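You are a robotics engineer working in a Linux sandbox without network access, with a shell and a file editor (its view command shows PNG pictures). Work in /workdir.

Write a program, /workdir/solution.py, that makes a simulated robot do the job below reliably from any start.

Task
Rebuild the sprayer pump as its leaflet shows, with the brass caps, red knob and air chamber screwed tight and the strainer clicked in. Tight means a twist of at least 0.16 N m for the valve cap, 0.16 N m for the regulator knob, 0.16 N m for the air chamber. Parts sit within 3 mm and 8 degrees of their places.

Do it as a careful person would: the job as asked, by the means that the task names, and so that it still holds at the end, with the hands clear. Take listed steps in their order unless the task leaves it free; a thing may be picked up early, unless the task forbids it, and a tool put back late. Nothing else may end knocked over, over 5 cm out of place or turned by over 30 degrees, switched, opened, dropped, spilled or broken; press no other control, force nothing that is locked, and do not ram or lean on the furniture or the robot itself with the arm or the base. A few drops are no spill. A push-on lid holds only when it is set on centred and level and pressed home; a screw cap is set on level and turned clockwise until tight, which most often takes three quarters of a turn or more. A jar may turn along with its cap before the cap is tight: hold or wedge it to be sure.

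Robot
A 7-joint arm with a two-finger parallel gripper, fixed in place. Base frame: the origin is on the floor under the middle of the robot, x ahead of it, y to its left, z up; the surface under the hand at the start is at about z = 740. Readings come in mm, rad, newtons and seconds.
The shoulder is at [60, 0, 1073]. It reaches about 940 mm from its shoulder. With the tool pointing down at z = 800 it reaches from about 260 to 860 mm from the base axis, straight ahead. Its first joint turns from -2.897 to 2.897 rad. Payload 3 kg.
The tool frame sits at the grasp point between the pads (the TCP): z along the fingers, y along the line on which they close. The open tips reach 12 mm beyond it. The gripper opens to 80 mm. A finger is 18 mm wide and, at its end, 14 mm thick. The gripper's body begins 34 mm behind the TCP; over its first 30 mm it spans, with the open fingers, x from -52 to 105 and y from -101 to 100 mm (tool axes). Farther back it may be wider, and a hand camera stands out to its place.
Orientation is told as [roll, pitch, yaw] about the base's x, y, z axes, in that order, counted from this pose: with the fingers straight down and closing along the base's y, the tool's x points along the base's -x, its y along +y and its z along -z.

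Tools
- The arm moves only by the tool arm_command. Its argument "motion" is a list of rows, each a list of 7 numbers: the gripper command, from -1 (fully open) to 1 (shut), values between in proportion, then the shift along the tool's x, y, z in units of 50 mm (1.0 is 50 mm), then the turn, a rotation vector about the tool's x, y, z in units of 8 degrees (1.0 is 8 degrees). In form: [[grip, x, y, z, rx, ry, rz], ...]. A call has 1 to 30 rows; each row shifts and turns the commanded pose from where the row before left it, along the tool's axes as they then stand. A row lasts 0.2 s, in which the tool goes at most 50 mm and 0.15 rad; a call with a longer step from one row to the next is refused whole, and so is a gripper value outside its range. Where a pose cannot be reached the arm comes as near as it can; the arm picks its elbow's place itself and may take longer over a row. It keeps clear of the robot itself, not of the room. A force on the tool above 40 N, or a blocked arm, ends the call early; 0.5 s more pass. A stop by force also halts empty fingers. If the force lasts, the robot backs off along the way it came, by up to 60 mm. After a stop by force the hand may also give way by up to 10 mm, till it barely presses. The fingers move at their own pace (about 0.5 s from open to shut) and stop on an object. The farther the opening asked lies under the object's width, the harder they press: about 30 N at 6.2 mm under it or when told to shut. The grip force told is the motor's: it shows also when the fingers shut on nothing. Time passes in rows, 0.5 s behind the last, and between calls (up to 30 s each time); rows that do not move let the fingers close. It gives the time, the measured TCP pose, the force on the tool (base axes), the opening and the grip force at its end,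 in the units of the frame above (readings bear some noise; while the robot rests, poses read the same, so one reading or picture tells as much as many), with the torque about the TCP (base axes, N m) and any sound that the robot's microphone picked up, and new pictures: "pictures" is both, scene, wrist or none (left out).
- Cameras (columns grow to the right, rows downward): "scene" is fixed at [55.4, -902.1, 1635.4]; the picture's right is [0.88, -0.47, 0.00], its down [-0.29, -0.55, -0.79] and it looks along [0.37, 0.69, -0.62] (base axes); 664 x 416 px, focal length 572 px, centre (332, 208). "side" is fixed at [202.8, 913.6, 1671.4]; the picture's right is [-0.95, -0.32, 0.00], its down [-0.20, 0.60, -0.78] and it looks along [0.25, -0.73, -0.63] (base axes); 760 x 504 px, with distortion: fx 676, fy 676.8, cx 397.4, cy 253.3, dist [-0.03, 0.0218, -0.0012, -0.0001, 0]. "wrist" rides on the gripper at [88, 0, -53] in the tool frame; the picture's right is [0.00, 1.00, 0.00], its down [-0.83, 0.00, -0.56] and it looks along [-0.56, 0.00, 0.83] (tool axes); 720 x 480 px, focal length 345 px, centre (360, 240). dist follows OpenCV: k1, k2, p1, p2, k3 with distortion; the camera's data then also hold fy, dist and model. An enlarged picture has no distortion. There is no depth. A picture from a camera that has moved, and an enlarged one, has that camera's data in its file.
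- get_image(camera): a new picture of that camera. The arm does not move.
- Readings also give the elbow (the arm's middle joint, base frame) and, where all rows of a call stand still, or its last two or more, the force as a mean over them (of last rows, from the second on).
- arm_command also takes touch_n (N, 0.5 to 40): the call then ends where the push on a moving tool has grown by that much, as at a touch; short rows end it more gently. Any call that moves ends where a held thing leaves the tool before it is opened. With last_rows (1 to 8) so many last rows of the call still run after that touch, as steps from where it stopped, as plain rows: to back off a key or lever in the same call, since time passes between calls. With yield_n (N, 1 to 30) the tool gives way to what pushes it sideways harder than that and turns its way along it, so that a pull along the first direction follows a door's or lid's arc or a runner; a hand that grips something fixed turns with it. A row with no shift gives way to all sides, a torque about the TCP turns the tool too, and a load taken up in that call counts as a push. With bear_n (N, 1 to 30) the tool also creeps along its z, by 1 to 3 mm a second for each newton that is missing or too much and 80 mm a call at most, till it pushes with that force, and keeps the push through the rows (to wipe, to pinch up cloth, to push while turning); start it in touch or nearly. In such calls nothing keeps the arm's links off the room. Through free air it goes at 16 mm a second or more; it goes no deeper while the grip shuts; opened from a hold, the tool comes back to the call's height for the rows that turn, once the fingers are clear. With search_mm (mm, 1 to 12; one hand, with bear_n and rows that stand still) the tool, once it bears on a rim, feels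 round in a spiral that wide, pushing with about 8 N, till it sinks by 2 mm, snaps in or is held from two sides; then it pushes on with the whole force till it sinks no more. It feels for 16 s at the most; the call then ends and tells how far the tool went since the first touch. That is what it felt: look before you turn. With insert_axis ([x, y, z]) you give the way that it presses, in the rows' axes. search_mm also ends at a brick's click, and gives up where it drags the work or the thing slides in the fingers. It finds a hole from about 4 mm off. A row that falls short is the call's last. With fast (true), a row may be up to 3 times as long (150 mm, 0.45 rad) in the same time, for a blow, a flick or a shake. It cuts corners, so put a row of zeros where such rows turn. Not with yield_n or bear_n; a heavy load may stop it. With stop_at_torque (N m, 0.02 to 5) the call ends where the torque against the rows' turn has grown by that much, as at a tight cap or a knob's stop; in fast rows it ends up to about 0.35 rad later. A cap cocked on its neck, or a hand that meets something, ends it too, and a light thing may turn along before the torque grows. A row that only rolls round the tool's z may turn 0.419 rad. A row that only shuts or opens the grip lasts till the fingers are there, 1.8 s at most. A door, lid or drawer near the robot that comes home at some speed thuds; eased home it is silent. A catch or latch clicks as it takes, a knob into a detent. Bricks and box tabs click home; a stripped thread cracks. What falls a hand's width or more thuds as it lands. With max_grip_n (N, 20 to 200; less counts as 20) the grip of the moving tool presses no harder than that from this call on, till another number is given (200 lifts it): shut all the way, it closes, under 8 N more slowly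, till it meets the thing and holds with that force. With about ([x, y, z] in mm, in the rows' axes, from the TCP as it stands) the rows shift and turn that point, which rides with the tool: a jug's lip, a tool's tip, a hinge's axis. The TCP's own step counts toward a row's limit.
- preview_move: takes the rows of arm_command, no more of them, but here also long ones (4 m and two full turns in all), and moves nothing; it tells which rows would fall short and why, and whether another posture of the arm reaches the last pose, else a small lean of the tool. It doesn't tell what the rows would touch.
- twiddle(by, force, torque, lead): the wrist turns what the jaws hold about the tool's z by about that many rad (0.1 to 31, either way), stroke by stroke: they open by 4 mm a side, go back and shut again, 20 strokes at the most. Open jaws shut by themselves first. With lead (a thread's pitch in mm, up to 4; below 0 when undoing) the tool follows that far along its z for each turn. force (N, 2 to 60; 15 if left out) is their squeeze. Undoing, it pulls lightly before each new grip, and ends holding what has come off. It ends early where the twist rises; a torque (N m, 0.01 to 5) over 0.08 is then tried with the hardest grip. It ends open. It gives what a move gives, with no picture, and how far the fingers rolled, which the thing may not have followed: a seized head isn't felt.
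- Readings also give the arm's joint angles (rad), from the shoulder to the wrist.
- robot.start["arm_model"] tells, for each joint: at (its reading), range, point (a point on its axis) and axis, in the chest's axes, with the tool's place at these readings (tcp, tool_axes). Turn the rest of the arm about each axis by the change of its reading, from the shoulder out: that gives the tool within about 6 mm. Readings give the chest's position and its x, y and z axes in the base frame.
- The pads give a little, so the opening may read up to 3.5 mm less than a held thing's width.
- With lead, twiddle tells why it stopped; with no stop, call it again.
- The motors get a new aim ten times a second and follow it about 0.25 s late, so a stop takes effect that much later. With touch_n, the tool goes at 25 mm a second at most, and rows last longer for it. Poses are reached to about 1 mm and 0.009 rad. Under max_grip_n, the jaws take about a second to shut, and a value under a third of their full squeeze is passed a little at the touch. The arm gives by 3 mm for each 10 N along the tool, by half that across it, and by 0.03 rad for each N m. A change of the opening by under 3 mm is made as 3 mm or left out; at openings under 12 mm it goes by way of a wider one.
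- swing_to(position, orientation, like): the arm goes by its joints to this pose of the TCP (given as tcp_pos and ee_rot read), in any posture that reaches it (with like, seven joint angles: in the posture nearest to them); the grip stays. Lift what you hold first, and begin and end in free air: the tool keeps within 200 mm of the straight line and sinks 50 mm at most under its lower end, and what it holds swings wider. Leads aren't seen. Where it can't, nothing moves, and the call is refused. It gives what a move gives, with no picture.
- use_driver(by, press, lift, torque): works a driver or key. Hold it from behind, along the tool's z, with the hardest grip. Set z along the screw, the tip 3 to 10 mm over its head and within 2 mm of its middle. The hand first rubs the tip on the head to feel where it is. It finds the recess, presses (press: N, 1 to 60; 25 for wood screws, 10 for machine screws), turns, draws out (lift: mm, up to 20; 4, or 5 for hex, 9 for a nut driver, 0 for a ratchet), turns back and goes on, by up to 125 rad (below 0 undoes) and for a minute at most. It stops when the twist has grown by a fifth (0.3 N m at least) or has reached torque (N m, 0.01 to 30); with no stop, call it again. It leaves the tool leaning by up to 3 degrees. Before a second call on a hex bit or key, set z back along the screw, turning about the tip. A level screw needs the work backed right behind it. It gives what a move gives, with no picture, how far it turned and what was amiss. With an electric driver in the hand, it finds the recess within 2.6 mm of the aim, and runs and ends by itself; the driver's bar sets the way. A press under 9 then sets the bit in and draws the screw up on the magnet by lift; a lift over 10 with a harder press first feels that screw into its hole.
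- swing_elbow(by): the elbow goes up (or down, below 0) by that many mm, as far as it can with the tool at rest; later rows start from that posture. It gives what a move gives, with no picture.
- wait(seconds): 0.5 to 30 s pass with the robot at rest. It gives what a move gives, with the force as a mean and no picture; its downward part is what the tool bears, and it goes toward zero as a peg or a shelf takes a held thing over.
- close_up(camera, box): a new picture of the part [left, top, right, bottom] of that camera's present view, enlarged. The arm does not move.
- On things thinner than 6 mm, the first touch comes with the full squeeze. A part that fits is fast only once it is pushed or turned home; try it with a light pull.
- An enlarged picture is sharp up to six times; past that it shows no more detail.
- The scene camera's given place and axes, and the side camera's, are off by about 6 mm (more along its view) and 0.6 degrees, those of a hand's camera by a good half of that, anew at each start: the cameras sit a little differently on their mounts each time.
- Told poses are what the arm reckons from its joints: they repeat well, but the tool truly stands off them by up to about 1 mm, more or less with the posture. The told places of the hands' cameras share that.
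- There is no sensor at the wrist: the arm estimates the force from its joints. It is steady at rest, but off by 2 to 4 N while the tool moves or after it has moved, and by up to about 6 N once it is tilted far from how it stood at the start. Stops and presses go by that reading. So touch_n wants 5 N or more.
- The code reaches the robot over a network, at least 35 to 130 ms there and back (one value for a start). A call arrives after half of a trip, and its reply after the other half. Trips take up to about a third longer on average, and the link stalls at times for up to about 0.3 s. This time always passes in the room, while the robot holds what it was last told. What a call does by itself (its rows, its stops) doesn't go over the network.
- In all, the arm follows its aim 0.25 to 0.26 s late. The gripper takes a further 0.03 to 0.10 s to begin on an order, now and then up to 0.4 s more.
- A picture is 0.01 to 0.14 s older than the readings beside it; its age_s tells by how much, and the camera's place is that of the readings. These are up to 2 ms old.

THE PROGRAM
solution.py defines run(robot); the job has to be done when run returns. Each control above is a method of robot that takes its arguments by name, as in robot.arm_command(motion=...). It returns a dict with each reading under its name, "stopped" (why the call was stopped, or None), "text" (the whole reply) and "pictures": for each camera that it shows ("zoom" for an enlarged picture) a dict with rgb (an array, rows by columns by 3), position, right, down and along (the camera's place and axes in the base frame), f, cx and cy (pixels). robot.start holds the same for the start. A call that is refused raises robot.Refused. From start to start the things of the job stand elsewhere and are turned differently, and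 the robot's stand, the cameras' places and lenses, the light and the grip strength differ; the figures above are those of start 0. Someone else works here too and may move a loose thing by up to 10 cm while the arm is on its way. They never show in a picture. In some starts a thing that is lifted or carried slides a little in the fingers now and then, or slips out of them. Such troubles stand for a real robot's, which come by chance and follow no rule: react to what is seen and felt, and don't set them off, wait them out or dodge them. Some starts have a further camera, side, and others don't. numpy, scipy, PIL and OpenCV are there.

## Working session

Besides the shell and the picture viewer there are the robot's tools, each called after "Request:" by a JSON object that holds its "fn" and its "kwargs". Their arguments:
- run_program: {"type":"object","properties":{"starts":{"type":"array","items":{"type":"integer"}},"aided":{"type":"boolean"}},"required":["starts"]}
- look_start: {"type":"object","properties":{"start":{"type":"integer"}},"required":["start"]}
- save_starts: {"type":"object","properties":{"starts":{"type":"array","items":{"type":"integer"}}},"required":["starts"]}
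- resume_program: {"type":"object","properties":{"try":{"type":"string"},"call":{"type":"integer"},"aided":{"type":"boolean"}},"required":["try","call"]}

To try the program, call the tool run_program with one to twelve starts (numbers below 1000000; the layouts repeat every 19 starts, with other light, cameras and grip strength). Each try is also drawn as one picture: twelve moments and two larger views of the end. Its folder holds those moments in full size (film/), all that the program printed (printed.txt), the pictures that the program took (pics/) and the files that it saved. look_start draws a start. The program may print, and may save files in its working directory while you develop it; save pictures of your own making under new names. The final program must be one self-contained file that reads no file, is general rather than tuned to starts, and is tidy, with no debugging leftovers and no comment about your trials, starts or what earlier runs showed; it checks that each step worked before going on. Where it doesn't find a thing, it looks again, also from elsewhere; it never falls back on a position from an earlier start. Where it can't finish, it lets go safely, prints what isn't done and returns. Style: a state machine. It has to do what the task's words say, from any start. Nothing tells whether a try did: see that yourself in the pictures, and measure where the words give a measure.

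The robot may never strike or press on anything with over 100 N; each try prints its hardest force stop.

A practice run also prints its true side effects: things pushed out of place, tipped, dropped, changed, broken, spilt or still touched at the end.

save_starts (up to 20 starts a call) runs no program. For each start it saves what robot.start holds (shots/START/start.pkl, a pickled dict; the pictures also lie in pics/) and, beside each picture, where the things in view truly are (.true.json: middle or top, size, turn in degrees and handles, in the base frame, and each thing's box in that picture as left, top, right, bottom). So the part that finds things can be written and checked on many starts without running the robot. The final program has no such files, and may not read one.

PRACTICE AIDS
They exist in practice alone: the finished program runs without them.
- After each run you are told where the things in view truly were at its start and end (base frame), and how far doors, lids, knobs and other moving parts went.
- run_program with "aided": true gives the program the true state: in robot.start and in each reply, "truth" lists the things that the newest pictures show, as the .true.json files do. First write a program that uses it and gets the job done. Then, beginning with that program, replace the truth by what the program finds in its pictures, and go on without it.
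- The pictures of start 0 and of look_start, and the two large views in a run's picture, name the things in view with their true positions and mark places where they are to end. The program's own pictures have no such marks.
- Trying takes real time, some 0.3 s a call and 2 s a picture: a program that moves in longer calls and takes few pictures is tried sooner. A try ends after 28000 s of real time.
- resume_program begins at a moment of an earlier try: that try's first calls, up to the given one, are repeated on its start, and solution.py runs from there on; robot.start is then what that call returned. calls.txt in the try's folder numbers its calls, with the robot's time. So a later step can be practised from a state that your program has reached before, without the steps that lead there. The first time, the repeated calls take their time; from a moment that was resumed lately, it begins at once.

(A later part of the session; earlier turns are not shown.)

```bash
cd /workdir && wc -l src/*.py dev/log.py && cat src/10_core.py src/20_arm.py
```

```text
   99 src/10_core.py
  159 src/20_arm.py
   79 src/30_view.py
  127 src/35_parts.py
  122 src/40_pump.py
  312 src/45_station.py
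   97 src/50_bench.py
  250 src/60_plan.py
  289 src/70_job.py
   40 dev/log.py
 1574 total
"""Rebuilds the sprayer pump from its loose parts, in the order of its leaflet.

Lengths are in mm, angles in rad. The tool is always held with its closing axis level, so that
its orientation is a yaw about the vertical and a pitch about that axis (above 0: camera side up).
"""
from dataclasses import dataclass, field, replace
from enum import Enum, auto
from functools import cached_property, lru_cache
from itertools import product

import cv2
import numpy as np
from scipy.ndimage import gaussian_filter1d, map_coordinates
from scipy.optimize import least_squares
from scipy.spatial.transform import Rotation

# ------------------------------------------------------------------------------------ geometry

UP = np.array([0.0, 0.0, 1.0])
TABLE_Z = 740.0
SHOULDER_X = 60.0
YAW_MIDDLE = 0.78                       # the middle of the last joint's range, counted from the arm's bearing
CAMERA_AT = np.array([88.0, 0.0, -53.0])
CAMERA_AXES = np.array([[0.0, -0.827, -0.562], [1.0, 0.0, 0.0], [0.0, -0.562, 0.827]])
TIP = 12.0                              # how far the fingertips reach beyond the TCP


def unit(v):
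    return v / np.linalg.norm(v, axis=-1, keepdims=True)


def wrap(angle):
    return (angle + np.pi) % (2 * np.pi) - np.pi


def level(angle):
    """The level unit vector of a bearing."""
    return np.array([np.cos(angle), np.sin(angle), 0.0])


def turn_z(angle):
    c, s = np.cos(angle), np.sin(angle)
    return np.array([[c, -s, 0.0], [s, c, 0.0], [0.0, 0.0, 1.0]])


def tool_axes(yaw, pitch=0.0):
    c, s = np.cos(pitch), np.sin(pitch)
    return turn_z(yaw) @ np.array([[-c, 0.0, -s], [0.0, 1.0, 0.0], [s, 0.0, -c]])


def bearing(point):
    return np.arctan2(point[1], point[0] - SHOULDER_X)


def at_height(point, z):
    return np.array([point[0], point[1], z], float)


def apart(a, b):
    """The level distance of two points."""
    return float(np.hypot(a[0] - b[0], a[1] - b[1]))


def circle(count):
    angles = np.arange(count) * 2 * np.pi / count
    return np.column_stack([np.cos(angles), np.sin(angles), np.zeros(count)])


def corners(low, high):
    return np.array([(x, y, z) for x in (low[0], high[0]) for y in (low[1], high[1]) for z in (low[2], high[2])], float)


def lattice(low, high, spacing):
    """Points all over the surface of a box."""
    ticks = [np.linspace(a, b, int(np.ceil((b - a) / spacing)) + 1) for a, b in zip(low, high)]
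    points = np.stack(np.meshgrid(*ticks), axis=-1).reshape(-1, 3)
    return points[np.any((points == low) | (points == high), axis=1)]


def make_pose(pos, yaw, pitch=0.0):
    return np.array([*pos, yaw, pitch], float)


def raised(pose, by):
    return pose + (0.0, 0.0, by, 0.0, 0.0)


def camera_pose(eye, yaw, pitch):
    """The pose that puts the hand camera at eye."""
    return make_pose(eye - tool_axes(yaw, pitch) @ CAMERA_AT, yaw, pitch)


class Trouble(Exception):
    """A step did not go as planned."""


class Dropped(Trouble):
    """The held part has left the fingers."""


# ------------------------------------------------------------------------------------- the arm

class Kinematics:
    """Works out postures from the arm's model, with the elbow up."""

    def __init__(self, start):
        model, chest = start["arm_model"], np.array(start["chest position"], float)
        axes = np.array(start["chest axes"], float)
        self.at, self.limits = np.array(model["at"]), np.array(model["range"]) + (0.06, -0.06)
        self.limits[3, 0] = 0.62        # the elbow is never quite straight
        self.points, self.axes = chest + np.array(model["point"]) @ axes, np.array(model["axis"]) @ axes
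        self.tcp, self.tool = chest + np.array(model["tcp"]) @ axes, (np.array(model["tool_axes"]) @ axes).T

    def forward(self, joints):
        """The joints' points and axes, the TCP and the tool's axes."""
        turns = Rotation.from_rotvec(self.axes * (joints - self.at)[:, None]).as_matrix()
        turn, shift, points, axes = np.eye(3), np.zeros(3), [], []
        for point, axis, own in zip(self.points, self.axes, turns):
            points.append(turn @ point + shift)
            axes.append(turn @ axis)
            turn = turn @ own
            shift = points[-1] - turn @ point
        return np.array(points), np.array(axes), turn @ self.tcp + shift, turn @ self.tool

    def too_far(self, pose):
        """A quick test for poses that the stretched arm cannot reach."""
        along = tool_axes(*pose[3:])[:, 2]
        span = pose[:3] - 207.0 * along - self.points[0]
        return np.hypot(span @ along, np.linalg.norm(np.cross(span, along)) - 88.0) > 716.5

    def solve(self, pose, joints=None):
        """The joint angles for a pose, starting from given ones; None if it is out of reach."""
        if joints is None:
            level_tool = make_pose(pose[:3] - 0.25 * apart(pose, self.points[0]) * level(bearing(pose)) + UP * 60.0, pose[3])
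            joints = np.array([bearing(pose), 0.3, 0.0, 2.0, 0.0, 0.85, bearing(pose) - pose[3]])
            for share in (0.0, 0.5):
                joints = self.approach(level_tool + share * (pose - level_tool), joints, 5)[0]
        joints, reached = self.approach(pose, joints, 30)
        return joints if reached else None

    def approach(self, pose, joints, rounds):
        goal = tool_axes(*pose[3:])
        for _ in range(rounds):
            points, axes, tcp, tool = self.forward(joints)
            miss = np.r_[(pose[:3] - tcp) / 300.0, Rotation.from_matrix(goal @ tool.T).as_rotvec()]
            if np.linalg.norm(miss) < 0.002:
                return joints, True
            ease = np.where(np.min(abs(joints[:, None] - self.limits), axis=1) < 1e-6, 0.2, 1.0) * (1, 1, 0.3, 1, 1, 1, 1)
            slopes = np.hstack([np.cross(axes, tcp - points) / 300.0, axes]).T * ease
            step = slopes.T @ np.linalg.solve(slopes @ slopes.T + 1e-4 * np.eye(6), miss) * ease
            joints = np.clip(joints + step / max(1.0, abs(step).max() / 0.35), *self.limits.T)
        return joints, False

    def links(self, joints):
        """Points on the underside of the forearm and the wrist."""
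        points, axes, _, _ = self.forward(joints)
        elbow, wrist, head = points[3], points[5], points[6] - axes[6] * ((points[6] - points[5]) @ axes[6])
        middles = [(wrist + (elbow - wrist) * share, 62.0) for share in (0.0, 0.15, 0.3, 0.5)]
        middles += [(head + axes[6] * along, 52.0) for along in (-15.0, 30.0, 70.0)]
        bowl = np.vstack([circle(12) * np.cos(angle) - UP * np.sin(angle) for angle in (0.0, 0.5, 1.0, 1.4)])
        return np.vstack([middle + radius * bowl for middle, radius in middles])


class Arm:
    """Absolute moves on top of the robot's relative rows. aim is the commanded pose: x, y, z, yaw, pitch."""

    def __init__(self, robot):
        self.robot = robot
        self.read(robot.start)
        self.take_stock()
        self.width, self.span = self.opening, None

    def read(self, reply):
        self.reply = reply
        self.pos = np.array(reply["tcp_pos"], float)
        self.axes = Rotation.from_euler("xyz", reply["ee_rot"]).as_matrix() @ tool_axes(0.0)
        self.joints = np.array(reply["joint angles"], float)
        self.opening = reply["opening"]
        self.force = np.array(reply.get("mean force", reply["wrist_force"]), float)
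        return reply

    def take_stock(self):
        """Takes the measured pose for the commanded one, after a call that ended who knows where."""
        near = bearing(self.pos) - self.joints[6]
        yaw = near + wrap(np.arctan2(-self.axes[0, 1], self.axes[1, 1]) - near)
        self.aim = make_pose(self.pos, yaw, np.arctan2(self.axes[2, 0], -self.axes[2, 2]))

    def anchor(self):
        """Sets the robot's commanded pose to the one counted here. Only in free air."""
        self.read(self.robot.swing_to(position=self.aim[:3].tolist(), like=self.joints.tolist(),
                                      orientation=[0.0, float(self.aim[4]), float(wrap(self.aim[3]))]))

    def row(self, shift=(0.0, 0.0, 0.0), turn=(0.0, 0.0, 0.0)):
        grip = np.clip(1.0 - self.width / 40.0, -1.0, 1.0)
        return [float(v) for v in (grip, *np.divide(shift, 50.0), *np.divide(turn, np.radians(8.0)))]

    def rows_through(self, poses, step):
        rows, last = [], self.aim
        for pose in poses:
            change = pose - last
            count = int(np.ceil(max(np.linalg.norm(change[:3]) / step, np.hypot(*change[3:]) / 0.14, 1e-6)))
            for i in range(count):
                a, b = last + change * i / count, last + change * (i + 1) / count
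                axes = tool_axes(*a[3:])
                turn = Rotation.from_matrix(axes.T @ tool_axes(*b[3:])).as_rotvec()
                rows.append(self.row(axes.T @ (b - a)[:3], turn))
            last = pose
        return rows

    def send(self, rows, **options):
        """Runs rows; gives the reason why they were cut short, if they were."""
        for i in range(0, len(rows), 30):
            stopped = self.read(self.robot.arm_command(motion=rows[i:i + 30], **options))["stopped"]
            if self.span is not None and not self.holding():
                self.take_stock()
                raise Dropped("the part has slipped out of the fingers")
            if stopped:
                return stopped
        return None

    def follow(self, *poses, step=45.0, rest=0):
        """Goes through free air by way of poses, then rests for some rows."""
        stopped = self.send(self.rows_through(poses, step) + [self.row()] * rest)
        self.aim = poses[-1].copy()
        if stopped or np.linalg.norm(self.pos - self.aim[:3]) > 7.0:
            self.take_stock()
            raise Trouble(stopped or "the arm fell short of its goal")

    def lower(self, z, touch, step):
        """Goes straight down to a height; tells whether a touch of so many newtons ended that early."""
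        goal = raised(self.aim, z - self.aim[2])
        touched = self.send(self.rows_through([goal], step), touch_n=touch) is not None
        self.aim = raised(goal, self.pos[2] - z) if touched else goal
        return touched

    def settle(self, pos, within=0.3):
        """Nudges the tool, against the joints' friction, till it stands over pos."""
        for _ in range(4):
            miss = pos[:2] - self.pos[:2]
            if np.linalg.norm(miss) < within:
                break
            self.follow(self.aim + (*miss * 0.8, 0.0, 0.0, 0.0), rest=1)

    def open(self, width):
        self.width, self.span = min(width, 80.0), None
        self.send([self.row()])

    def close(self, span, squeeze):
        """Shuts the fingers on a thing of that width; tells whether they hold such a thing."""
        self.width = span - squeeze
        self.send([self.row()] * 2)
        self.span = span
        if not (self.holding() and self.opening < span + 2.0):
            self.span = None
        return self.span is not None

    def holding(self):
        return self.opening > max(self.span - 4.0, self.width + 0.4) or self.span - self.width < 3.0
```

```bash
cd /workdir && cat src/70_job.py dev/log.py
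```

```text
# ------------------------------------------------------------------------------------- the job

VALVES = ("valve 1", "valve 2", "valve 3")
STEPS = ([(SEAT, port) for port in (*VALVES, "regulator")] + [(BALL, port) for port in (*VALVES, "regulator")]
         + [(CAGE, port) for port in VALVES] + [(CAP, port) for port in VALVES]
         + [(PLUNGER, "regulator"), (SPRING, "regulator"), (KNOB, "regulator"), (STRAINER, "inlet"),
            (RING, "chamber"), (CHAMBER, "chamber")])
# The height of each kind's foot over the table once it is fitted.
HOME = {SEAT: 22.2, BALL: 28.3, CAGE: 31.2, CAP: 38.0, PLUNGER: 44.3, SPRING: 54.8, KNOB: 42.0, STRAINER: 27.5,
        RING: 36.0, CHAMBER: 40.0}
SCREWED = (CAP, KNOB, CHAMBER)
# Camera places (pump's frame), yaws and pitches.
PORT_VIEWS = (((-70.0, 0.0, 200.0), 0.0, 0.0), ((20.0, -75.0, 240.0), 1.5, 0.5), ((-10.0, 0.0, 290.0), 0.0, 0.3),
              ((20.0, 75.0, 240.0), -1.5, 0.5))
TABLE_VIEWS = (((-5.0, 300.0, 330.0), 0.0), ((-5.0, 20.0, 330.0), 0.0), ((-5.0, -270.0, 330.0), 0.0),
               ((-200.0, -270.0, 380.0), 0.38), ((-200.0, 20.0, 380.0), 0.38), ((-200.0, 300.0, 380.0), 0.38))


class State(Enum):
    FIND_PUMP = auto()
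    SURVEY = auto()
    CHOOSE = auto()
    EXAMINE = auto()
    PICK = auto()
    PUT_DOWN = auto()
    INSERT = auto()
    FASTEN = auto()
    CHECK = auto()
    RECOVER = auto()
    LEAVE = auto()
    END = auto()


class Job:
    """The state machine: each state is a method that gives the next state."""

    def __init__(self, robot):
        self.robot, self.arm, self.kinematics = robot, Arm(robot), Kinematics(robot.start)
        self.mount, self.cast = np.zeros(6), View(robot.start["pictures"]["wrist"]).colour_cast()
        self.bench = self.planner = None
        self.todo, self.setbacks = list(STEPS), 0
        self.part = self.grasp = self.held = None
        self.in_the_way = False

    def run(self):
        state = State.FIND_PUMP
        while state is not State.END:
            try:
                state = getattr(self, state.name.lower())()
            except (Trouble, self.robot.Refused) as trouble:
                print(f"{state.name.lower()}: {trouble}")
                self.setbacks += 1
                state = State.END if state is State.LEAVE else State.LEAVE if self.setbacks > 6 else State.RECOVER
        for kind, port in self.todo:
            print(f"not done: {kind.name} at the {port} port")

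    # ---- looking and moving

    def picture(self):
        return View(self.robot.get_image(camera="wrist")["pictures"]["wrist"], self.mount, self.cast)

    def zoom(self, points, margin=0.0):
        """An enlarged picture of some points and what lies within a margin round them."""
        eye = self.arm.pos + self.arm.axes @ (CAMERA_AT + CAMERA_AXES @ self.mount[:3])
        seen = (points - eye) @ self.arm.axes @ CAMERA_AXES
        wide = self.robot.start["pictures"]["wrist"]
        pixels = (wide["cx"], wide["cy"]) + wide["f"] * seen[:, :2] / seen[:, 2:]
        pad, size = wide["f"] * margin / seen[:, 2].mean(), np.array(np.shape(wide["rgb"])[1::-1])
        low = np.clip(pixels.min(axis=0) - pad, 0, size - 40)
        high = np.clip(pixels.max(axis=0) + pad, low + 40, size)
        reply = self.robot.close_up(camera="wrist", box=[int(v) for v in (*low, *high)])
        return View(reply["pictures"]["zoom"], self.mount, self.cast)

    def travel(self, goal, opening=None, rest=2):
        """Goes to a pose over everything in the way."""
        arm = self.arm
        poses = self.planner.route(arm.aim, goal, max(arm.opening, opening or 0.0), self.held)
        if poses is None:
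            raise Trouble("there is no free way")
        step = 45.0 if self.held is None else 30.0
        if poses[0][2] > arm.aim[2] + 1.0:
            arm.follow(poses[0], step=25.0)
        arm.width = arm.width if opening is None else opening
        if poses[-1][2] > goal[2] + 1.0:
            arm.follow(*poses, step=step, rest=1)
            arm.follow(goal, step=20.0, rest=rest)
        else:
            arm.follow(*poses, goal, step=step, rest=rest)

    def look_at(self, spot, yaw=None, **options):
        yaw = bearing(spot) + np.clip(self.arm.aim[3] - bearing(spot), -1.6, 3.2) if yaw is None else yaw
        self.travel(self.planner.look_pose(spot, yaw, self.arm.width, **options))

    def hover(self, eye, yaw, pitch):
        """Takes the camera to a place high over the table, drawn in as far as the reach demands."""
        pose = camera_pose(eye, yaw, pitch)
        while self.kinematics.solve(pose + (*level(bearing(pose)) * 15.0, 0.0, 0.0)) is None:
            pose[:3] -= 10.0 * level(bearing(pose))
        return pose

    # ---- the states

    def find_pump(self):
        arm, pictures = self.arm, self.robot.start["pictures"]
        score, pump = max((spot_pump(View(pictures[name])) for name in ("wrist", "scene")), key=lambda found: found[0])
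        arm.follow(raised(arm.aim, max(1000.0 - arm.aim[2], 1.0)))
        arm.anchor()
        self.bench = Bench(pump)
        self.planner = Planner(self.kinematics, self.bench)
        views = []
        for eye, yaw, pitch in PORT_VIEWS:
            self.travel(self.hover(pump.place(eye), bearing(pump.origin) + yaw, pitch), 80.0)
            views.append(self.zoom(pump.place(corners((-65.0, -105.0, 20.0), (65.0, 105.0, 55.0)))))
        self.bench.pump, self.mount, agree = calibrate(views, pump)
        if agree < 0.7:
            raise Trouble("the pump's ports are not where they seemed")
        return State.SURVEY

    def survey(self):
        bench, views = self.bench, []
        for eye, pitch in TABLE_VIEWS:
            self.travel(self.hover(bench.pump.place(eye), bench.pump.heading, pitch), 80.0)
            views.append(self.picture())
        bench.leaflet = Leaflet.find([Sight(view, 80.0) for view in views[:3]], bench.pump)
        for view in views:
            bench.update(bench.sight(view, 80.0))
        return State.CHOOSE

    def choose(self):
        """Takes on the easiest part of the kind that is due, or else something that is in its way."""
        if not self.todo:
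            return State.LEAVE
        kind, _ = self.todo[0]
        stock = self.bench.stock(kind)
        if not stock:
            self.setbacks += 1
            print(f"no {kind.name} in sight")
            return State.SURVEY if self.setbacks < 4 else State.LEAVE
        options = [(grasp, part) for part in stock if (grasp := self.planner.grasp(part))]
        self.in_the_way = not options
        if not options:
            blockers = [blocker for part in stock for blocker in self.planner.blockers(part)]
            options = [(grasp, part) for part in blockers if (grasp := self.planner.grasp(part, shift_only=True))]
        if not options:
            raise Trouble(f"no {kind.name} can be got at")
        self.grasp, self.part = max(options, key=lambda o: (o[0].purpose is Purpose.FIT, o[0].merit + o[1].trust))
        return State.EXAMINE

    def examine(self):
        """Looks at the chosen part and its neighbours from close by, and plans the grasp anew."""
        bench, guess = self.bench, self.part
        self.arm.width = 60.0
        self.look_at(guess.centre, self.grasp.pose[3])
        bench.update(bench.sight(self.picture(), self.arm.opening))
        self.top_sight = bench.sight(self.zoom(guess.points(), 22.0), self.arm.opening)
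        found = [part for part in find_parts(self.top_sight, bench.floor_at) if part.match > 0.45 and overlap(part, guess)]
        bench.swap([part for part in bench.loose if overlap(part, guess)])
        if not found:
            print(f"the {guess.kind.name} is not where it was")
            return State.CHOOSE
        self.part = replace(found[0], trust=found[0].match * 1.5)
        bench.swap([], [self.part])
        self.grasp = self.planner.grasp(self.part, self.grasp.pose[3], self.in_the_way)
        return State.PICK if self.grasp and (self.part.kind is guess.kind or self.in_the_way) else State.CHOOSE

    def pick(self):
        arm, bench, part, grasp = self.arm, self.bench, self.part, self.grasp
        clear = bench.terrain(4.0).shortfall(placed(hand_points(grasp.opening), grasp.pose))
        above = max(clear, part.points()[:, 2].max() - grasp.pose[2] + TIP + 6.0)
        self.travel(raised(grasp.pose, above), grasp.opening)
        sight = bench.sight(self.zoom(part.points(), 12.0), arm.opening)
        if sight.shown_share(part) > 0.4 and sight.colour_share(part) < 0.4:
            print(f"the {part.kind.name} has been moved")
            return State.EXAMINE
        self.note("pre", sight)
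        arm.follow(raised(grasp.pose, min(above, 14.0)), step=12.0, rest=1) if above < 14.0 else None
        if arm.lower(grasp.pose[2] + 3.0, 9.0, 5.0):
            raise Trouble("the fingers have met something")
        arm.follow(arm.aim, rest=1)
        arm.settle(grasp.pose[:3])
        arm.follow(raised(arm.aim, grasp.pose[2] - arm.pos[2]), rest=1)
        if not arm.close(grasp.span, 2.5 if part.kind is RING else 7.0):
            raise Trouble(f"the fingers hold no {part.kind.name} ({arm.opening})")
        self.held = in_hand(part, arm.pos, arm.axes)
        self.held.centre[1] = 0.0
        bench.swap([part])
        self.note("held")
        arm.follow(raised(arm.aim, 12.0), step=6.0, rest=1)
        self.note("lifted")
        return State.INSERT if grasp.purpose is Purpose.FIT else State.PUT_DOWN

    def put_down(self):
        arm = self.arm
        pose = self.planner.put_down(self.held, self.grasp.purpose, arm.aim)
        self.travel(raised(pose, 8.0))
        self.note("down")
        arm.lower(pose[2] - 0.5, 6.0, 1.5)
        self.part = in_room(self.held, arm.pos, arm.axes)
        if self.grasp.purpose is Purpose.STAND:
            self.part = Part.resting(self.part.kind, self.part.centre, UP, self.bench.pump.origin[2])
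        self.part.trust = 1.0
        self.release(self.grasp.opening + 2.0)
        self.bench.swap([], [self.part])
        return State.CHOOSE

    def release(self, width):
        arm, top = self.arm, in_room(self.held, self.arm.pos, self.arm.axes).points()[:, 2].max()
        arm.open(width)
        self.held = None
        arm.follow(raised(arm.aim, max(top + TIP + 8.0 - arm.pos[2], 8.0)), step=10.0)

    def insert(self):
        arm, bench, (kind, port) = self.arm, self.bench, self.todo[0]
        rim, floor = bench.pump.rim(port), bench.pump.origin[2]
        entry = max([rim[2]] + [part.at(part.kind.height)[2] for part in bench.fitted if apart(part.centre, rim) < 10.0])
        tips = FIT_HOLD[kind][0]
        last = max(floor + HOME[kind], rim[2] + 1.0 - tips) if kind in (SEAT, BALL, CAGE) else floor + HOME[kind]
        offset = self.held.at(0.0)

        def pose_for(foot, yaw):
            return make_pose(at_height(rim, foot) - tool_axes(yaw) @ offset, yaw)

        terrains = [Terrain(bench.pump, [block for block in bench.blocks() if apart(block.middle, PORTS[port]) > 5.0], margin) for margin in MARGINS]
        span = self.grasp.span
        stance = self.planner.best([Grasp(Purpose.FIT, pose_for(last, yaw), span, -0.4 * abs(yaw - arm.aim[3]) - 0.3 * abs(yaw - bearing(rim)), span)
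                                    for yaw in yaws_round(rim)], terrains)
        if stance is None:
            raise Trouble(f"there is no room at the {port} port")
        yaw = stance.pose[3]
        self.travel(pose_for(entry + 13.0, yaw), rest=1)
        self.note("over")
        arm.follow(pose_for(entry + 2.5, yaw), step=4.0, rest=2)
        arm.settle(pose_for(entry, yaw)[:3], 0.25)
        self.note("settled")
        goal = pose_for(last, yaw)[2] - (arm.pos[2] - arm.aim[2])
        touched = arm.lower(goal - (3.0 if kind in SCREWED + (STRAINER,) else 0.0), 25.0 if kind is STRAINER else 6.0, 1.5)
        self.note(f"in {touched} foot {arm.pos[2] - offset[2] - floor:.1f}")
        if kind in SCREWED:
            return State.FASTEN
        self.release(span + 6.0)
        return State.CHECK

    def fasten(self):
        arm = self.arm
        self.held, arm.span = None, None
        for _ in range(2):
            reply = arm.read(self.robot.twiddle(by=14.0, force=20.0, torque=0.25, lead=2.0))
            self.note("twiddle")
            if reply["stopped"]:
                break
        arm.take_stock()
        arm.width = arm.opening + 4.0
        arm.follow(raised(arm.aim, 45.0), step=10.0)
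        arm.aim[4] = 0.0
        arm.anchor()
        return State.CHECK

    def check(self):
        bench, (kind, port) = self.bench, self.todo[0]
        part = Part.resting(kind, bench.pump.rim(port), UP, bench.pump.origin[2] + HOME[kind])
        bench.fitted.append(part)
        self.look_at(part.at(kind.height), height=140.0)
        self.check_view = self.zoom(part.points(), 10.0)
        self.note("check")
        self.todo.pop(0)
        self.setbacks = 0
        return State.CHOOSE

    def recover(self):
        arm = self.arm
        if self.held is not None and arm.holding():
            return State.PUT_DOWN
        self.held, arm.span = None, None
        arm.open(max(arm.opening + 8.0, 30.0))
        arm.follow(raised(arm.aim, 60.0), step=15.0)
        arm.anchor()
        return State.SURVEY

    def leave(self):
        self.look_at(self.bench.pump.origin, height=300.0)
        return State.END

    def note(self, *what):
        pass


def run(robot):
    Job(robot).run()

# ---- dev hooks
import pickle, traceback, time as _t
_LOG=open('log.txt','w'); _REC=[]
def L(*a): _LOG.write(' '.join(str(x) for x in a)+'\n'); _LOG.flush()
_print=print
def print(*a): L('!!',*a); _print(*a)
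def R(x,n=1): return np.round(np.asarray(x,float),n).tolist()
class Spy:
    def __init__(s,r): s.r=r; s.start=r.start; s.Refused=r.Refused; s.n=0; s.truth=[]
    def __getattr__(s,name):
        def call(**k):
            rep=getattr(s.r,name)(**k); s.n+=1
            if rep.get('pictures'): s.truth=rep.get('truth') or []
            if rep.get('stopped') or name=='twiddle' or 'sound' in rep['text'].lower(): L(f'  #{s.n} {name}',{a:b for a,b in rep.items() if a not in ('text','pictures','truth','joint angles','elbow','chest position','chest axes','time_s')})
            return rep
        return call
def _near(job,kind,c):
    T=[t for t in job.robot.truth if t['name']==kind.name]
    return min(T,key=lambda t:np.linalg.norm(np.array(t['centre'])-c)) if T else None
def _note(self,what,sight=None):
    arm=self.arm; s=f'#{self.robot.n} {what} pos{R(arm.pos)} o{arm.opening} F{R(arm.force,0)}'
    if what=='pre':
        q,ag=fit_outline(self.part,[self.top_sight,sight],np.eye(3),[UP] if self.part.lying else []); t=_near(self,q.kind,q.centre)
        s=f'#{self.robot.n} pre {self.grasp.purpose.name} at{R(self.part.centre)} m{self.part.match:.2f} yaw{self.grasp.pose[3]-bearing(arm.pos):.1f} p{self.grasp.pose[4]:.1f} 2view{R(q.centre-self.part.centre)} {ag:.2f} truth{t and R(np.array(t["centre"])-self.part.centre)}'
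    if what in ('lifted','over','down'):
        p=in_room(self.held,arm.pos,arm.axes); v=self.zoom(p.points(),8.0); S=Sight(v,arm.opening); t=_near(self,p.kind,p.centre)
        q,ag=fit_outline(p,[S],arm.axes.T[[0,2]],spread=1.0)
        s+=f' fit{R((q.centre-p.centre)@arm.axes)} {ag:.2f} truth{t and (R((np.array(t["centre"])-p.centre)@arm.axes),t["tilt"])}'
        _REC.append(dict(what=what,n=self.robot.n,kind=p.kind.name,pic=v.picture,mount=self.mount,cast=self.cast,pos=arm.pos,axes=arm.axes,opening=arm.opening,centre=p.centre,axis=p.axis,truth=t))
    if what=='check':
        p=self.bench.fitted[-1]; t=_near(self,p.kind,p.centre); s=f'#{self.robot.n} check {self.todo[0][1]} truth{t and (R(np.array(t["centre"])-p.centre),t["tilt"])}'
        _REC.append(dict(what=what,n=self.robot.n,kind=p.kind.name,pic=self.check_view.picture,mount=self.mount,cast=self.cast,opening=arm.opening,centre=p.centre,axis=p.axis,truth=t))
    if what not in ('held','settled'): L(f'{arm.reply["time_s"]:.0f}s',(self.part.kind.name.split()[-1] if self.part else ''),s)
Job.note=_note
def run(robot):
    job=Job(Spy(robot))
    try: job.run()
    except Exception: print(traceback.format_exc()[-900:])
    pickle.dump(dict(rec=_REC,pump=job.bench and (job.bench.pump.origin,job.bench.pump.heading)),open('rec.pkl','wb'))
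```

```bash
cd /workdir && cat src/30_view.py src/35_parts.py src/40_pump.py
```

```text
# ------------------------------------------------------------------------------------ pictures

WOOD_TINT = np.array([0.24, -0.29])     # log(red / green), log(blue / green) of the table's top


class View:
    """A picture with its camera. mount is the camera's shift and turn from its told pose."""

    def __init__(self, picture, mount=np.zeros(6), cast=np.zeros(2)):
        self.picture, self.cast = picture, cast
        self.rgb = np.asarray(picture["rgb"], np.float32)
        self.height, self.width = self.rgb.shape[:2]
        self.f, self.centre = picture["f"], np.array([picture["cx"], picture["cy"]]) - 0.5
        u, _, vt = np.linalg.svd(np.column_stack([picture[key] for key in ("right", "down", "along")]))
        self.told = u @ vt
        self.remount(mount)

    def remount(self, mount):
        self.eye = self.picture["position"] + self.told @ mount[:3]
        self.axes = self.told @ Rotation.from_rotvec(mount[3:]).as_matrix()

    def project(self, points):
        seen = (points - self.eye) @ self.axes
        return self.centre + self.f * seen[..., :2] / np.maximum(seen[..., 2:], 1.0)

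    def rays(self, pixels):
        flat = (np.asarray(pixels, float) - self.centre) / self.f
        return np.concatenate([flat, np.ones_like(flat[..., :1])], axis=-1) @ self.axes.T

    def on_plane(self, pixels, z):
        rays = self.rays(pixels)
        return self.eye + rays * (z - self.eye[2]) / np.minimum(rays[..., 2:], -1e-3)

    def scale(self, point):
        """Pixels to the millimetre at a point."""
        return self.f / max((point - self.eye) @ self.axes[:, 2], 1.0)

    def shows(self, pixels, margin=2.0):
        return np.all((pixels > margin) & (pixels < np.array([self.width, self.height]) - 1 - margin), axis=-1)

    def tints(self, blur=0.8):
        """Redness, blueness (both without the camera's cast) and brightness of each pixel."""
        logs = np.log(cv2.GaussianBlur(self.rgb, (0, 0), blur) + 8.0)
        return logs[..., 0] - logs[..., 1] - self.cast[0], logs[..., 2] - logs[..., 1] - self.cast[1], logs[..., 1]

    def colour_cast(self):
        red, blue, _ = self.tints()
        wood = (abs(red - WOOD_TINT[0]) < 0.13) & (abs(blue - WOOD_TINT[1]) < 0.18)
        return self.cast + [np.median(red[wood]), np.median(blue[wood])] - WOOD_TINT


def sample(image, pixels):
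    return map_coordinates(image, [pixels[..., 1], pixels[..., 0]], order=1, mode="nearest")


def outward(ring):
    """The outward normals of a closed, convex line of pixels."""
    tangents = np.roll(ring, -1, axis=0) - np.roll(ring, 1, axis=0)
    normals = unit(np.column_stack([tangents[:, 1], -tangents[:, 0]]) + 1e-9)
    return normals * np.sign(np.sum((ring - ring.mean(axis=0)) * normals))


def probe(image, pixels, normals, reach, blur, ridge=False):
    """Finds the steepest rise, or the brightest ridge, within reach along each normal.

    Gives the pixels found and their strength, which is 0 where there is no peak within reach.
    """
    step, pad = 0.25, int(12 * blur)
    offsets = np.arange(-int(reach / step) - pad, int(reach / step) + pad + 1) * step
    profiles = sample(image, pixels[:, None] + normals[:, None] * offsets[:, None])
    response = gaussian_filter1d(profiles, blur / step, axis=1, order=1) * blur / step
    if ridge:
        response = -np.gradient(response, axis=1) * blur / step
    response = response[:, pad:-pad]
    best = response.argmax(axis=1)
    strength = response.max(axis=1) * ((best > 0) & (best < response.shape[1] - 1))
    return pixels + normals * offsets[pad:-pad][best][:, None], strength


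# ----------------------------------------------------------------------------------- the parts

def drum(radius, low, high, bevel=0.8):
    return (low, radius - bevel), (low + bevel, radius), (high - bevel, radius), (high, radius - bevel)


def dome(radius, middle, rise, first=0.0):
    return tuple((middle + rise * np.sin(a), radius * np.cos(a)) for a in np.arange(first, 1.51, 0.25))


@dataclass(frozen=True, eq=False)
class Kind:
    """A body of revolution, told from the end that goes into the pump first: its foot."""
    name: str
    count: int
    pieces: tuple           # convex pieces: (colour, profile of (height, radius))
    faces: tuple = ()       # discs on its ends: (colour, height, radius, 1 if they face up, else -1)
    lean: float = 0.0       # how its axis rises when it lies on its side

    @cached_property
    def profile(self):
        return np.concatenate([profile for _, profile in self.pieces])

    @cached_property
    def height(self):
        return self.profile[:, 0].max()

    @cached_property
    def radius(self):
        return self.profile[:, 1].max()


SEAT = Kind("valve seat", 4, (("blue", drum(11.0, 0.0, 9.0)),), (("any", 9.0, 5.5, 1), ("any", 0.0, 5.5, -1)))
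BALL = Kind("valve ball", 4, (("steel", dome(8.0, 8.0, 8.0, first=-1.5)),))
CAGE = Kind("valve cage", 3, (("steel", drum(11.0, 0.0, 22.3)),),
            (("white", 22.3, 10.3, 1), ("dark", 22.4, 4.0, 1), ("white", 0.0, 10.3, -1), ("steel", -0.1, 9.0, -1)))
CAP = Kind("valve cap", 3, (("brass", drum(18.3, 0.0, 22.0)),), (("gleam", 22.0, 17.3, 1),))
PLUNGER = Kind("regulator plunger", 1, (("brass", drum(10.8, 0.0, 10.5)), ("brass", drum(5.9, 9.5, 29.0))),
               (("gleam", 10.5, 10.0, 1), ("gleam", 29.0, 5.0, 1)))
SPRING = Kind("regulator spring", 1, (("steel", drum(10.3, 0.0, 22.0)),), (("hollow", 22.0, 7.5, 1), ("hollow", 0.0, 7.5, -1)))
KNOB = Kind("regulator knob", 1, (("red", drum(18.6, 0.0, 40.0)),))
STRAINER = Kind("strainer", 1, (("mesh", drum(10.7, 0.0, 20.0)), ("green", drum(14.9, 19.3, 29.5)),
                                ("green", drum(6.5, 28.5, 50.3))), lean=0.2)
RING = Kind("sealing ring", 1, (("black", drum(19.9, 0.0, 4.0)),), (("any", 4.0, 15.5, 1),))
CHAMBER = Kind("air chamber", 1, (("steel", drum(20.8, 0.0, 13.5)),
                                  ("yellow", ((12.7, 21.0), (13.7, 21.9)) + dome(21.9, 59.4, 14.7))))
KINDS = (SEAT, BALL, CAGE, CAP, PLUNGER, SPRING, KNOB, STRAINER, RING, CHAMBER)


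@dataclass(eq=False)
class Part:
    kind: Kind
    centre: np.ndarray
    axis: np.ndarray        # from its foot to its top
    match: float = 0.0      # how well it fitted the picture that it was found in, up to 1
    trust: float = 0.0      # the same, weighed by how good a picture of it that was

    @classmethod
    def resting(cls, kind, spot, axis, floor):
        part = cls(kind, np.array(spot, float), np.array(axis, float))
        part.centre[2] += floor - part.bottom
        return part

    def at(self, height):
        """The point of the axis at a height over the foot."""
        return self.centre + self.axis * (height - self.kind.height / 2)

    @property
    def bottom(self):
        heights, radii = self.kind.profile.T
        return self.at(0.0)[2] + np.min(heights * self.axis[2] - radii * np.hypot(*self.axis[:2]))

    @property
    def upright(self):
        return self.axis[2] > 0.9

    @property
    def lying(self):
        return abs(self.axis[2]) < 0.7

    def rings(self, profile, count=32):
        """Points round the axis, for each (height, radius) of a profile."""
        x, y, z = self.axis
        side = unit(np.array([-z, 0.0, x] if abs(z) > 0.7 else [y, -x, 0.0]))
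        spokes = circle(count)[:, :2] @ [side, np.cross(self.axis, side)]
        return np.concatenate([self.at(height) + radius * spokes for height, radius in profile])

    def points(self, count=16):
        return self.rings(self.kind.profile, count)

    def layers(self, eye):
        """The colours and points of its pieces and of the faces turned to an eye, farthest first."""
        eye_height = (eye - self.at(0.0)) @ self.axis
        layers = [((profile[0][0] + profile[-1][0]) / 2, colour, profile) for colour, profile in self.kind.pieces]
        layers += [(height, colour, [(height, radius)]) for colour, height, radius, side in self.kind.faces
                   if (eye_height - height) * side > 0]
        layers.sort(key=lambda layer: -abs(layer[0] - eye_height))
        return [(colour, self.rings(profile, 24)) for _, colour, profile in layers]

    def outline(self, view, spacing=1.0):
        """Points along its outline in a view, their outward normals there and their colours."""
        shells = [self.rings(profile, 48) for _, profile in self.kind.pieces]
        shells = [points[hull(view.project(points))] for points in shells]
        borders = [view.project(points).astype(np.float32) for points in shells]
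        found = []
        for (colour, _), loop, border in zip(self.kind.pieces, shells, borders):
            loop = np.vstack([loop, loop[:1]])
            run = np.r_[0.0, np.cumsum(np.linalg.norm(np.diff(view.project(loop), axis=0), axis=1))]
            stations = np.arange(0.0, run[-1], spacing * view.scale(self.centre))
            points = np.column_stack([np.interp(stations, run, column) for column in loop.T])
            pixels = view.project(points)
            free = [all(other is border or cv2.pointPolygonTest(other, tuple(pixel), False) < 0 for other in borders)
                    for pixel in pixels]
            found.append((points[free], outward(pixels)[free], colour))
        return found


def hull(pixels):
    return cv2.convexHull(pixels.astype(np.float32), returnPoints=False)[:, 0]


def paint(canvas, pixels, value=1):
    """Fills the convex hull of pixels."""
    border = np.clip(pixels[hull(pixels)], -1e6, 1e6)
    cv2.fillConvexPoly(canvas, np.round(border * 16).astype(np.int32), value, shift=4)
    return canvas

# ------------------------------------------------------------------------------------ the pump

# The pump's frame: origin on the table under its middle, x from the valve row to the back row.
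PORTS = {"valve 1": (-34.0, 64.0, 47.0), "valve 2": (-34.0, 0.0, 47.0), "valve 3": (-34.0, -64.0, 47.0),
         "regulator": (34.0, 72.0, 55.0), "chamber": (34.0, 0.0, 47.0), "inlet": (34.0, -72.0, 47.0)}
BORE_FLOOR, BORE_RADIUS, RIM_RADIUS, DRAIN_RADIUS, NECK_RADIUS = 22.2, 12.0, 13.0, 4.3, 15.0
PLATE = (61.0, 111.0, 6.0)              # half length, half width, height


@dataclass
class Pump:
    origin: np.ndarray
    heading: float

    def place(self, local):
        return self.origin + np.asarray(local, float) @ turn_z(self.heading).T

    def local(self, point):
        return (point - self.origin) @ turn_z(self.heading)

    def rim(self, port):
        return self.place(PORTS[port])


def spot_pump(view):
    """The best match of a red plate with six brass necks in a picture: (score, Pump)."""
    cell, half = 4.0, 34
    red, blue, _ = view.tints()
    xs, ys = np.arange(100.0, 1100.0, cell), np.arange(-900.0, 900.0, cell)
    ground = np.stack(np.meshgrid(xs, ys, [0.0], indexing="ij"), axis=-1)[:, :, 0]

    def from_above(mask, height):
        pixels = view.project(ground + UP * (TABLE_Z + height))
        return sample(mask.astype(np.float32), pixels) * view.shows(pixels)

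    reds = from_above((red > 0.6) & (blue > -0.5), PLATE[2])
    brass = from_above((blue < -0.6) & (red < 0.75), 42.0)
    span = np.arange(-half, half + 1) * cell
    patch = np.stack(np.meshgrid(span, span, [0.0], indexing="ij"), axis=-1)[:, :, 0]
    best = (0.0, None)
    for heading in np.radians(np.arange(-180, 180, 4)):
        x, y, _ = np.moveaxis(patch @ turn_z(heading), -1, 0)
        port = np.min([np.hypot(x - px, y - py) for px, py, _ in PORTS.values()], axis=0)
        edge = np.maximum(abs(x) - PLATE[0], abs(y) - PLATE[1])
        scores = []
        for image, inside, around in ((brass, port < 14, (port > 22) & (edge < 0)),
                                      (reds, (edge < 0) & (edge > -12), (edge < -24) | ((edge > 6) & (edge < 18)))):
            kernel = inside / inside.sum() - around / around.sum()
            scores.append(np.maximum(cv2.filter2D(image, -1, kernel.astype(np.float32)), 0.0))
        facing = np.cos(np.arctan2(ground[..., 1], ground[..., 0]) - heading) > 0
        score = np.sqrt(scores[0] * scores[1]) * facing
        i, j = np.unravel_index(score.argmax(), score.shape)
        if score[i, j] > best[0]:
            best = (float(score[i, j]), Pump(ground[i, j] + UP * TABLE_Z, heading))
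    return best


def drain_holes(view, pump):
    """Pairs of a port's name and the pixel of the dark hole in its floor."""
    _, blue, light = view.tints()
    size = DRAIN_RADIUS * view.scale(pump.origin)
    brass = cv2.blur((blue < -0.4).astype(np.float32), (int(4 * size), int(4 * size)))
    dark = (blue > -0.35) & (light < np.median(light) - 0.35)
    _, _, stats, middles = cv2.connectedComponentsWithStats(dark.astype(np.uint8))
    pairs = []
    for (_, _, w, h, area), middle in zip(stats[1:], middles[1:]):
        if 1.3 < area / size ** 2 < 5.5 and max(w, h) < 3.2 * size and sample(brass, middle[None])[0] > 0.5:
            spot = view.on_plane(middle, pump.origin[2] + BORE_FLOOR)
            pairs += [(port, middle) for port in PORTS if apart(pump.rim(port), spot) < 25.0]
    return pairs


def port_edges(view, pump, reach, drains):
    """Points of the ports' rims and floor holes (pump's frame), their pixels and the normals there."""
    grey = cv2.GaussianBlur(view.rgb[..., :2].mean(axis=2), (0, 0), 0.7)
    scale, found = view.scale(pump.origin), []
    for x, y, top in PORTS.values():
        for height, radius in [(top, RIM_RADIUS)] + [(BORE_FLOOR, DRAIN_RADIUS)] * drains:
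            local = np.array([x, y, height]) + radius * circle(40)
            points = pump.place(local)
            pixels = view.project(points)
            normals, is_rim = outward(pixels), height == top
            seen, strength = probe(grey, pixels, normals, reach * scale, 0.4 * scale, ridge=is_rim)
            good = view.shows(pixels, 8.0) & (strength > 4.0)
            if not is_rim:
                rim = pump.place((x, y, top))
                good &= np.linalg.norm(view.on_plane(pixels, rim[2]) - rim, axis=1) < BORE_RADIUS - 1.0
            found.append((local[good], seen[good], normals[good] / scale))
    return [np.concatenate(column) for column in zip(*found)]


def calibrate(views, pump):
    """Fits the pump's pose and the hand camera's mount to views of the empty ports.

    Gives the pump, the mount and the share of the edge points that agree with them.
    """
    def unpack(values):
        for view in views:
            view.remount(values[:6])
        return Pump(values[6:9], values[9])

    def fit(values, misses, spread):
        def residuals(v):
            priors = np.r_[v[:3] / 4.0, v[3:6] / 0.007, (v[8] - TABLE_Z) / 1.0]
            return np.concatenate(misses(unpack(v)) + [priors * spread])
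        return least_squares(residuals, values, loss="soft_l1", f_scale=spread,
                             x_scale=[1, 1, 1, 0.003, 0.003, 0.003, 1, 1, 1, 0.01])

    holes = [(view, port, pixel) for view in views for port, pixel in drain_holes(view, pump)]
    if len({port for _, port, _ in holes}) < 4 or len({id(view) for view, _, _ in holes}) < 3:
        raise Trouble("the ports' floors are not to be seen")
    result = fit(np.r_[np.zeros(6), pump.origin, pump.heading], lambda p: [
        (view.project(p.place((*PORTS[port][:2], BORE_FLOOR))) - pixel) / view.scale(p.origin)
        for view, port, pixel in holes], 0.5)
    for reach in (2.5, 1.5, 1.0, 1.0):
        pump = unpack(result.x)
        edges = [port_edges(view, pump, reach, drains=True) for view in views]
        result = fit(result.x, lambda p: [np.sum((view.project(p.place(local)) - seen) * normals, axis=1)
                                          for view, (local, seen, normals) in zip(views, edges)], 0.2)
    return unpack(result.x), result.x[:6], float(np.mean(abs(result.fun) < 0.3))
```

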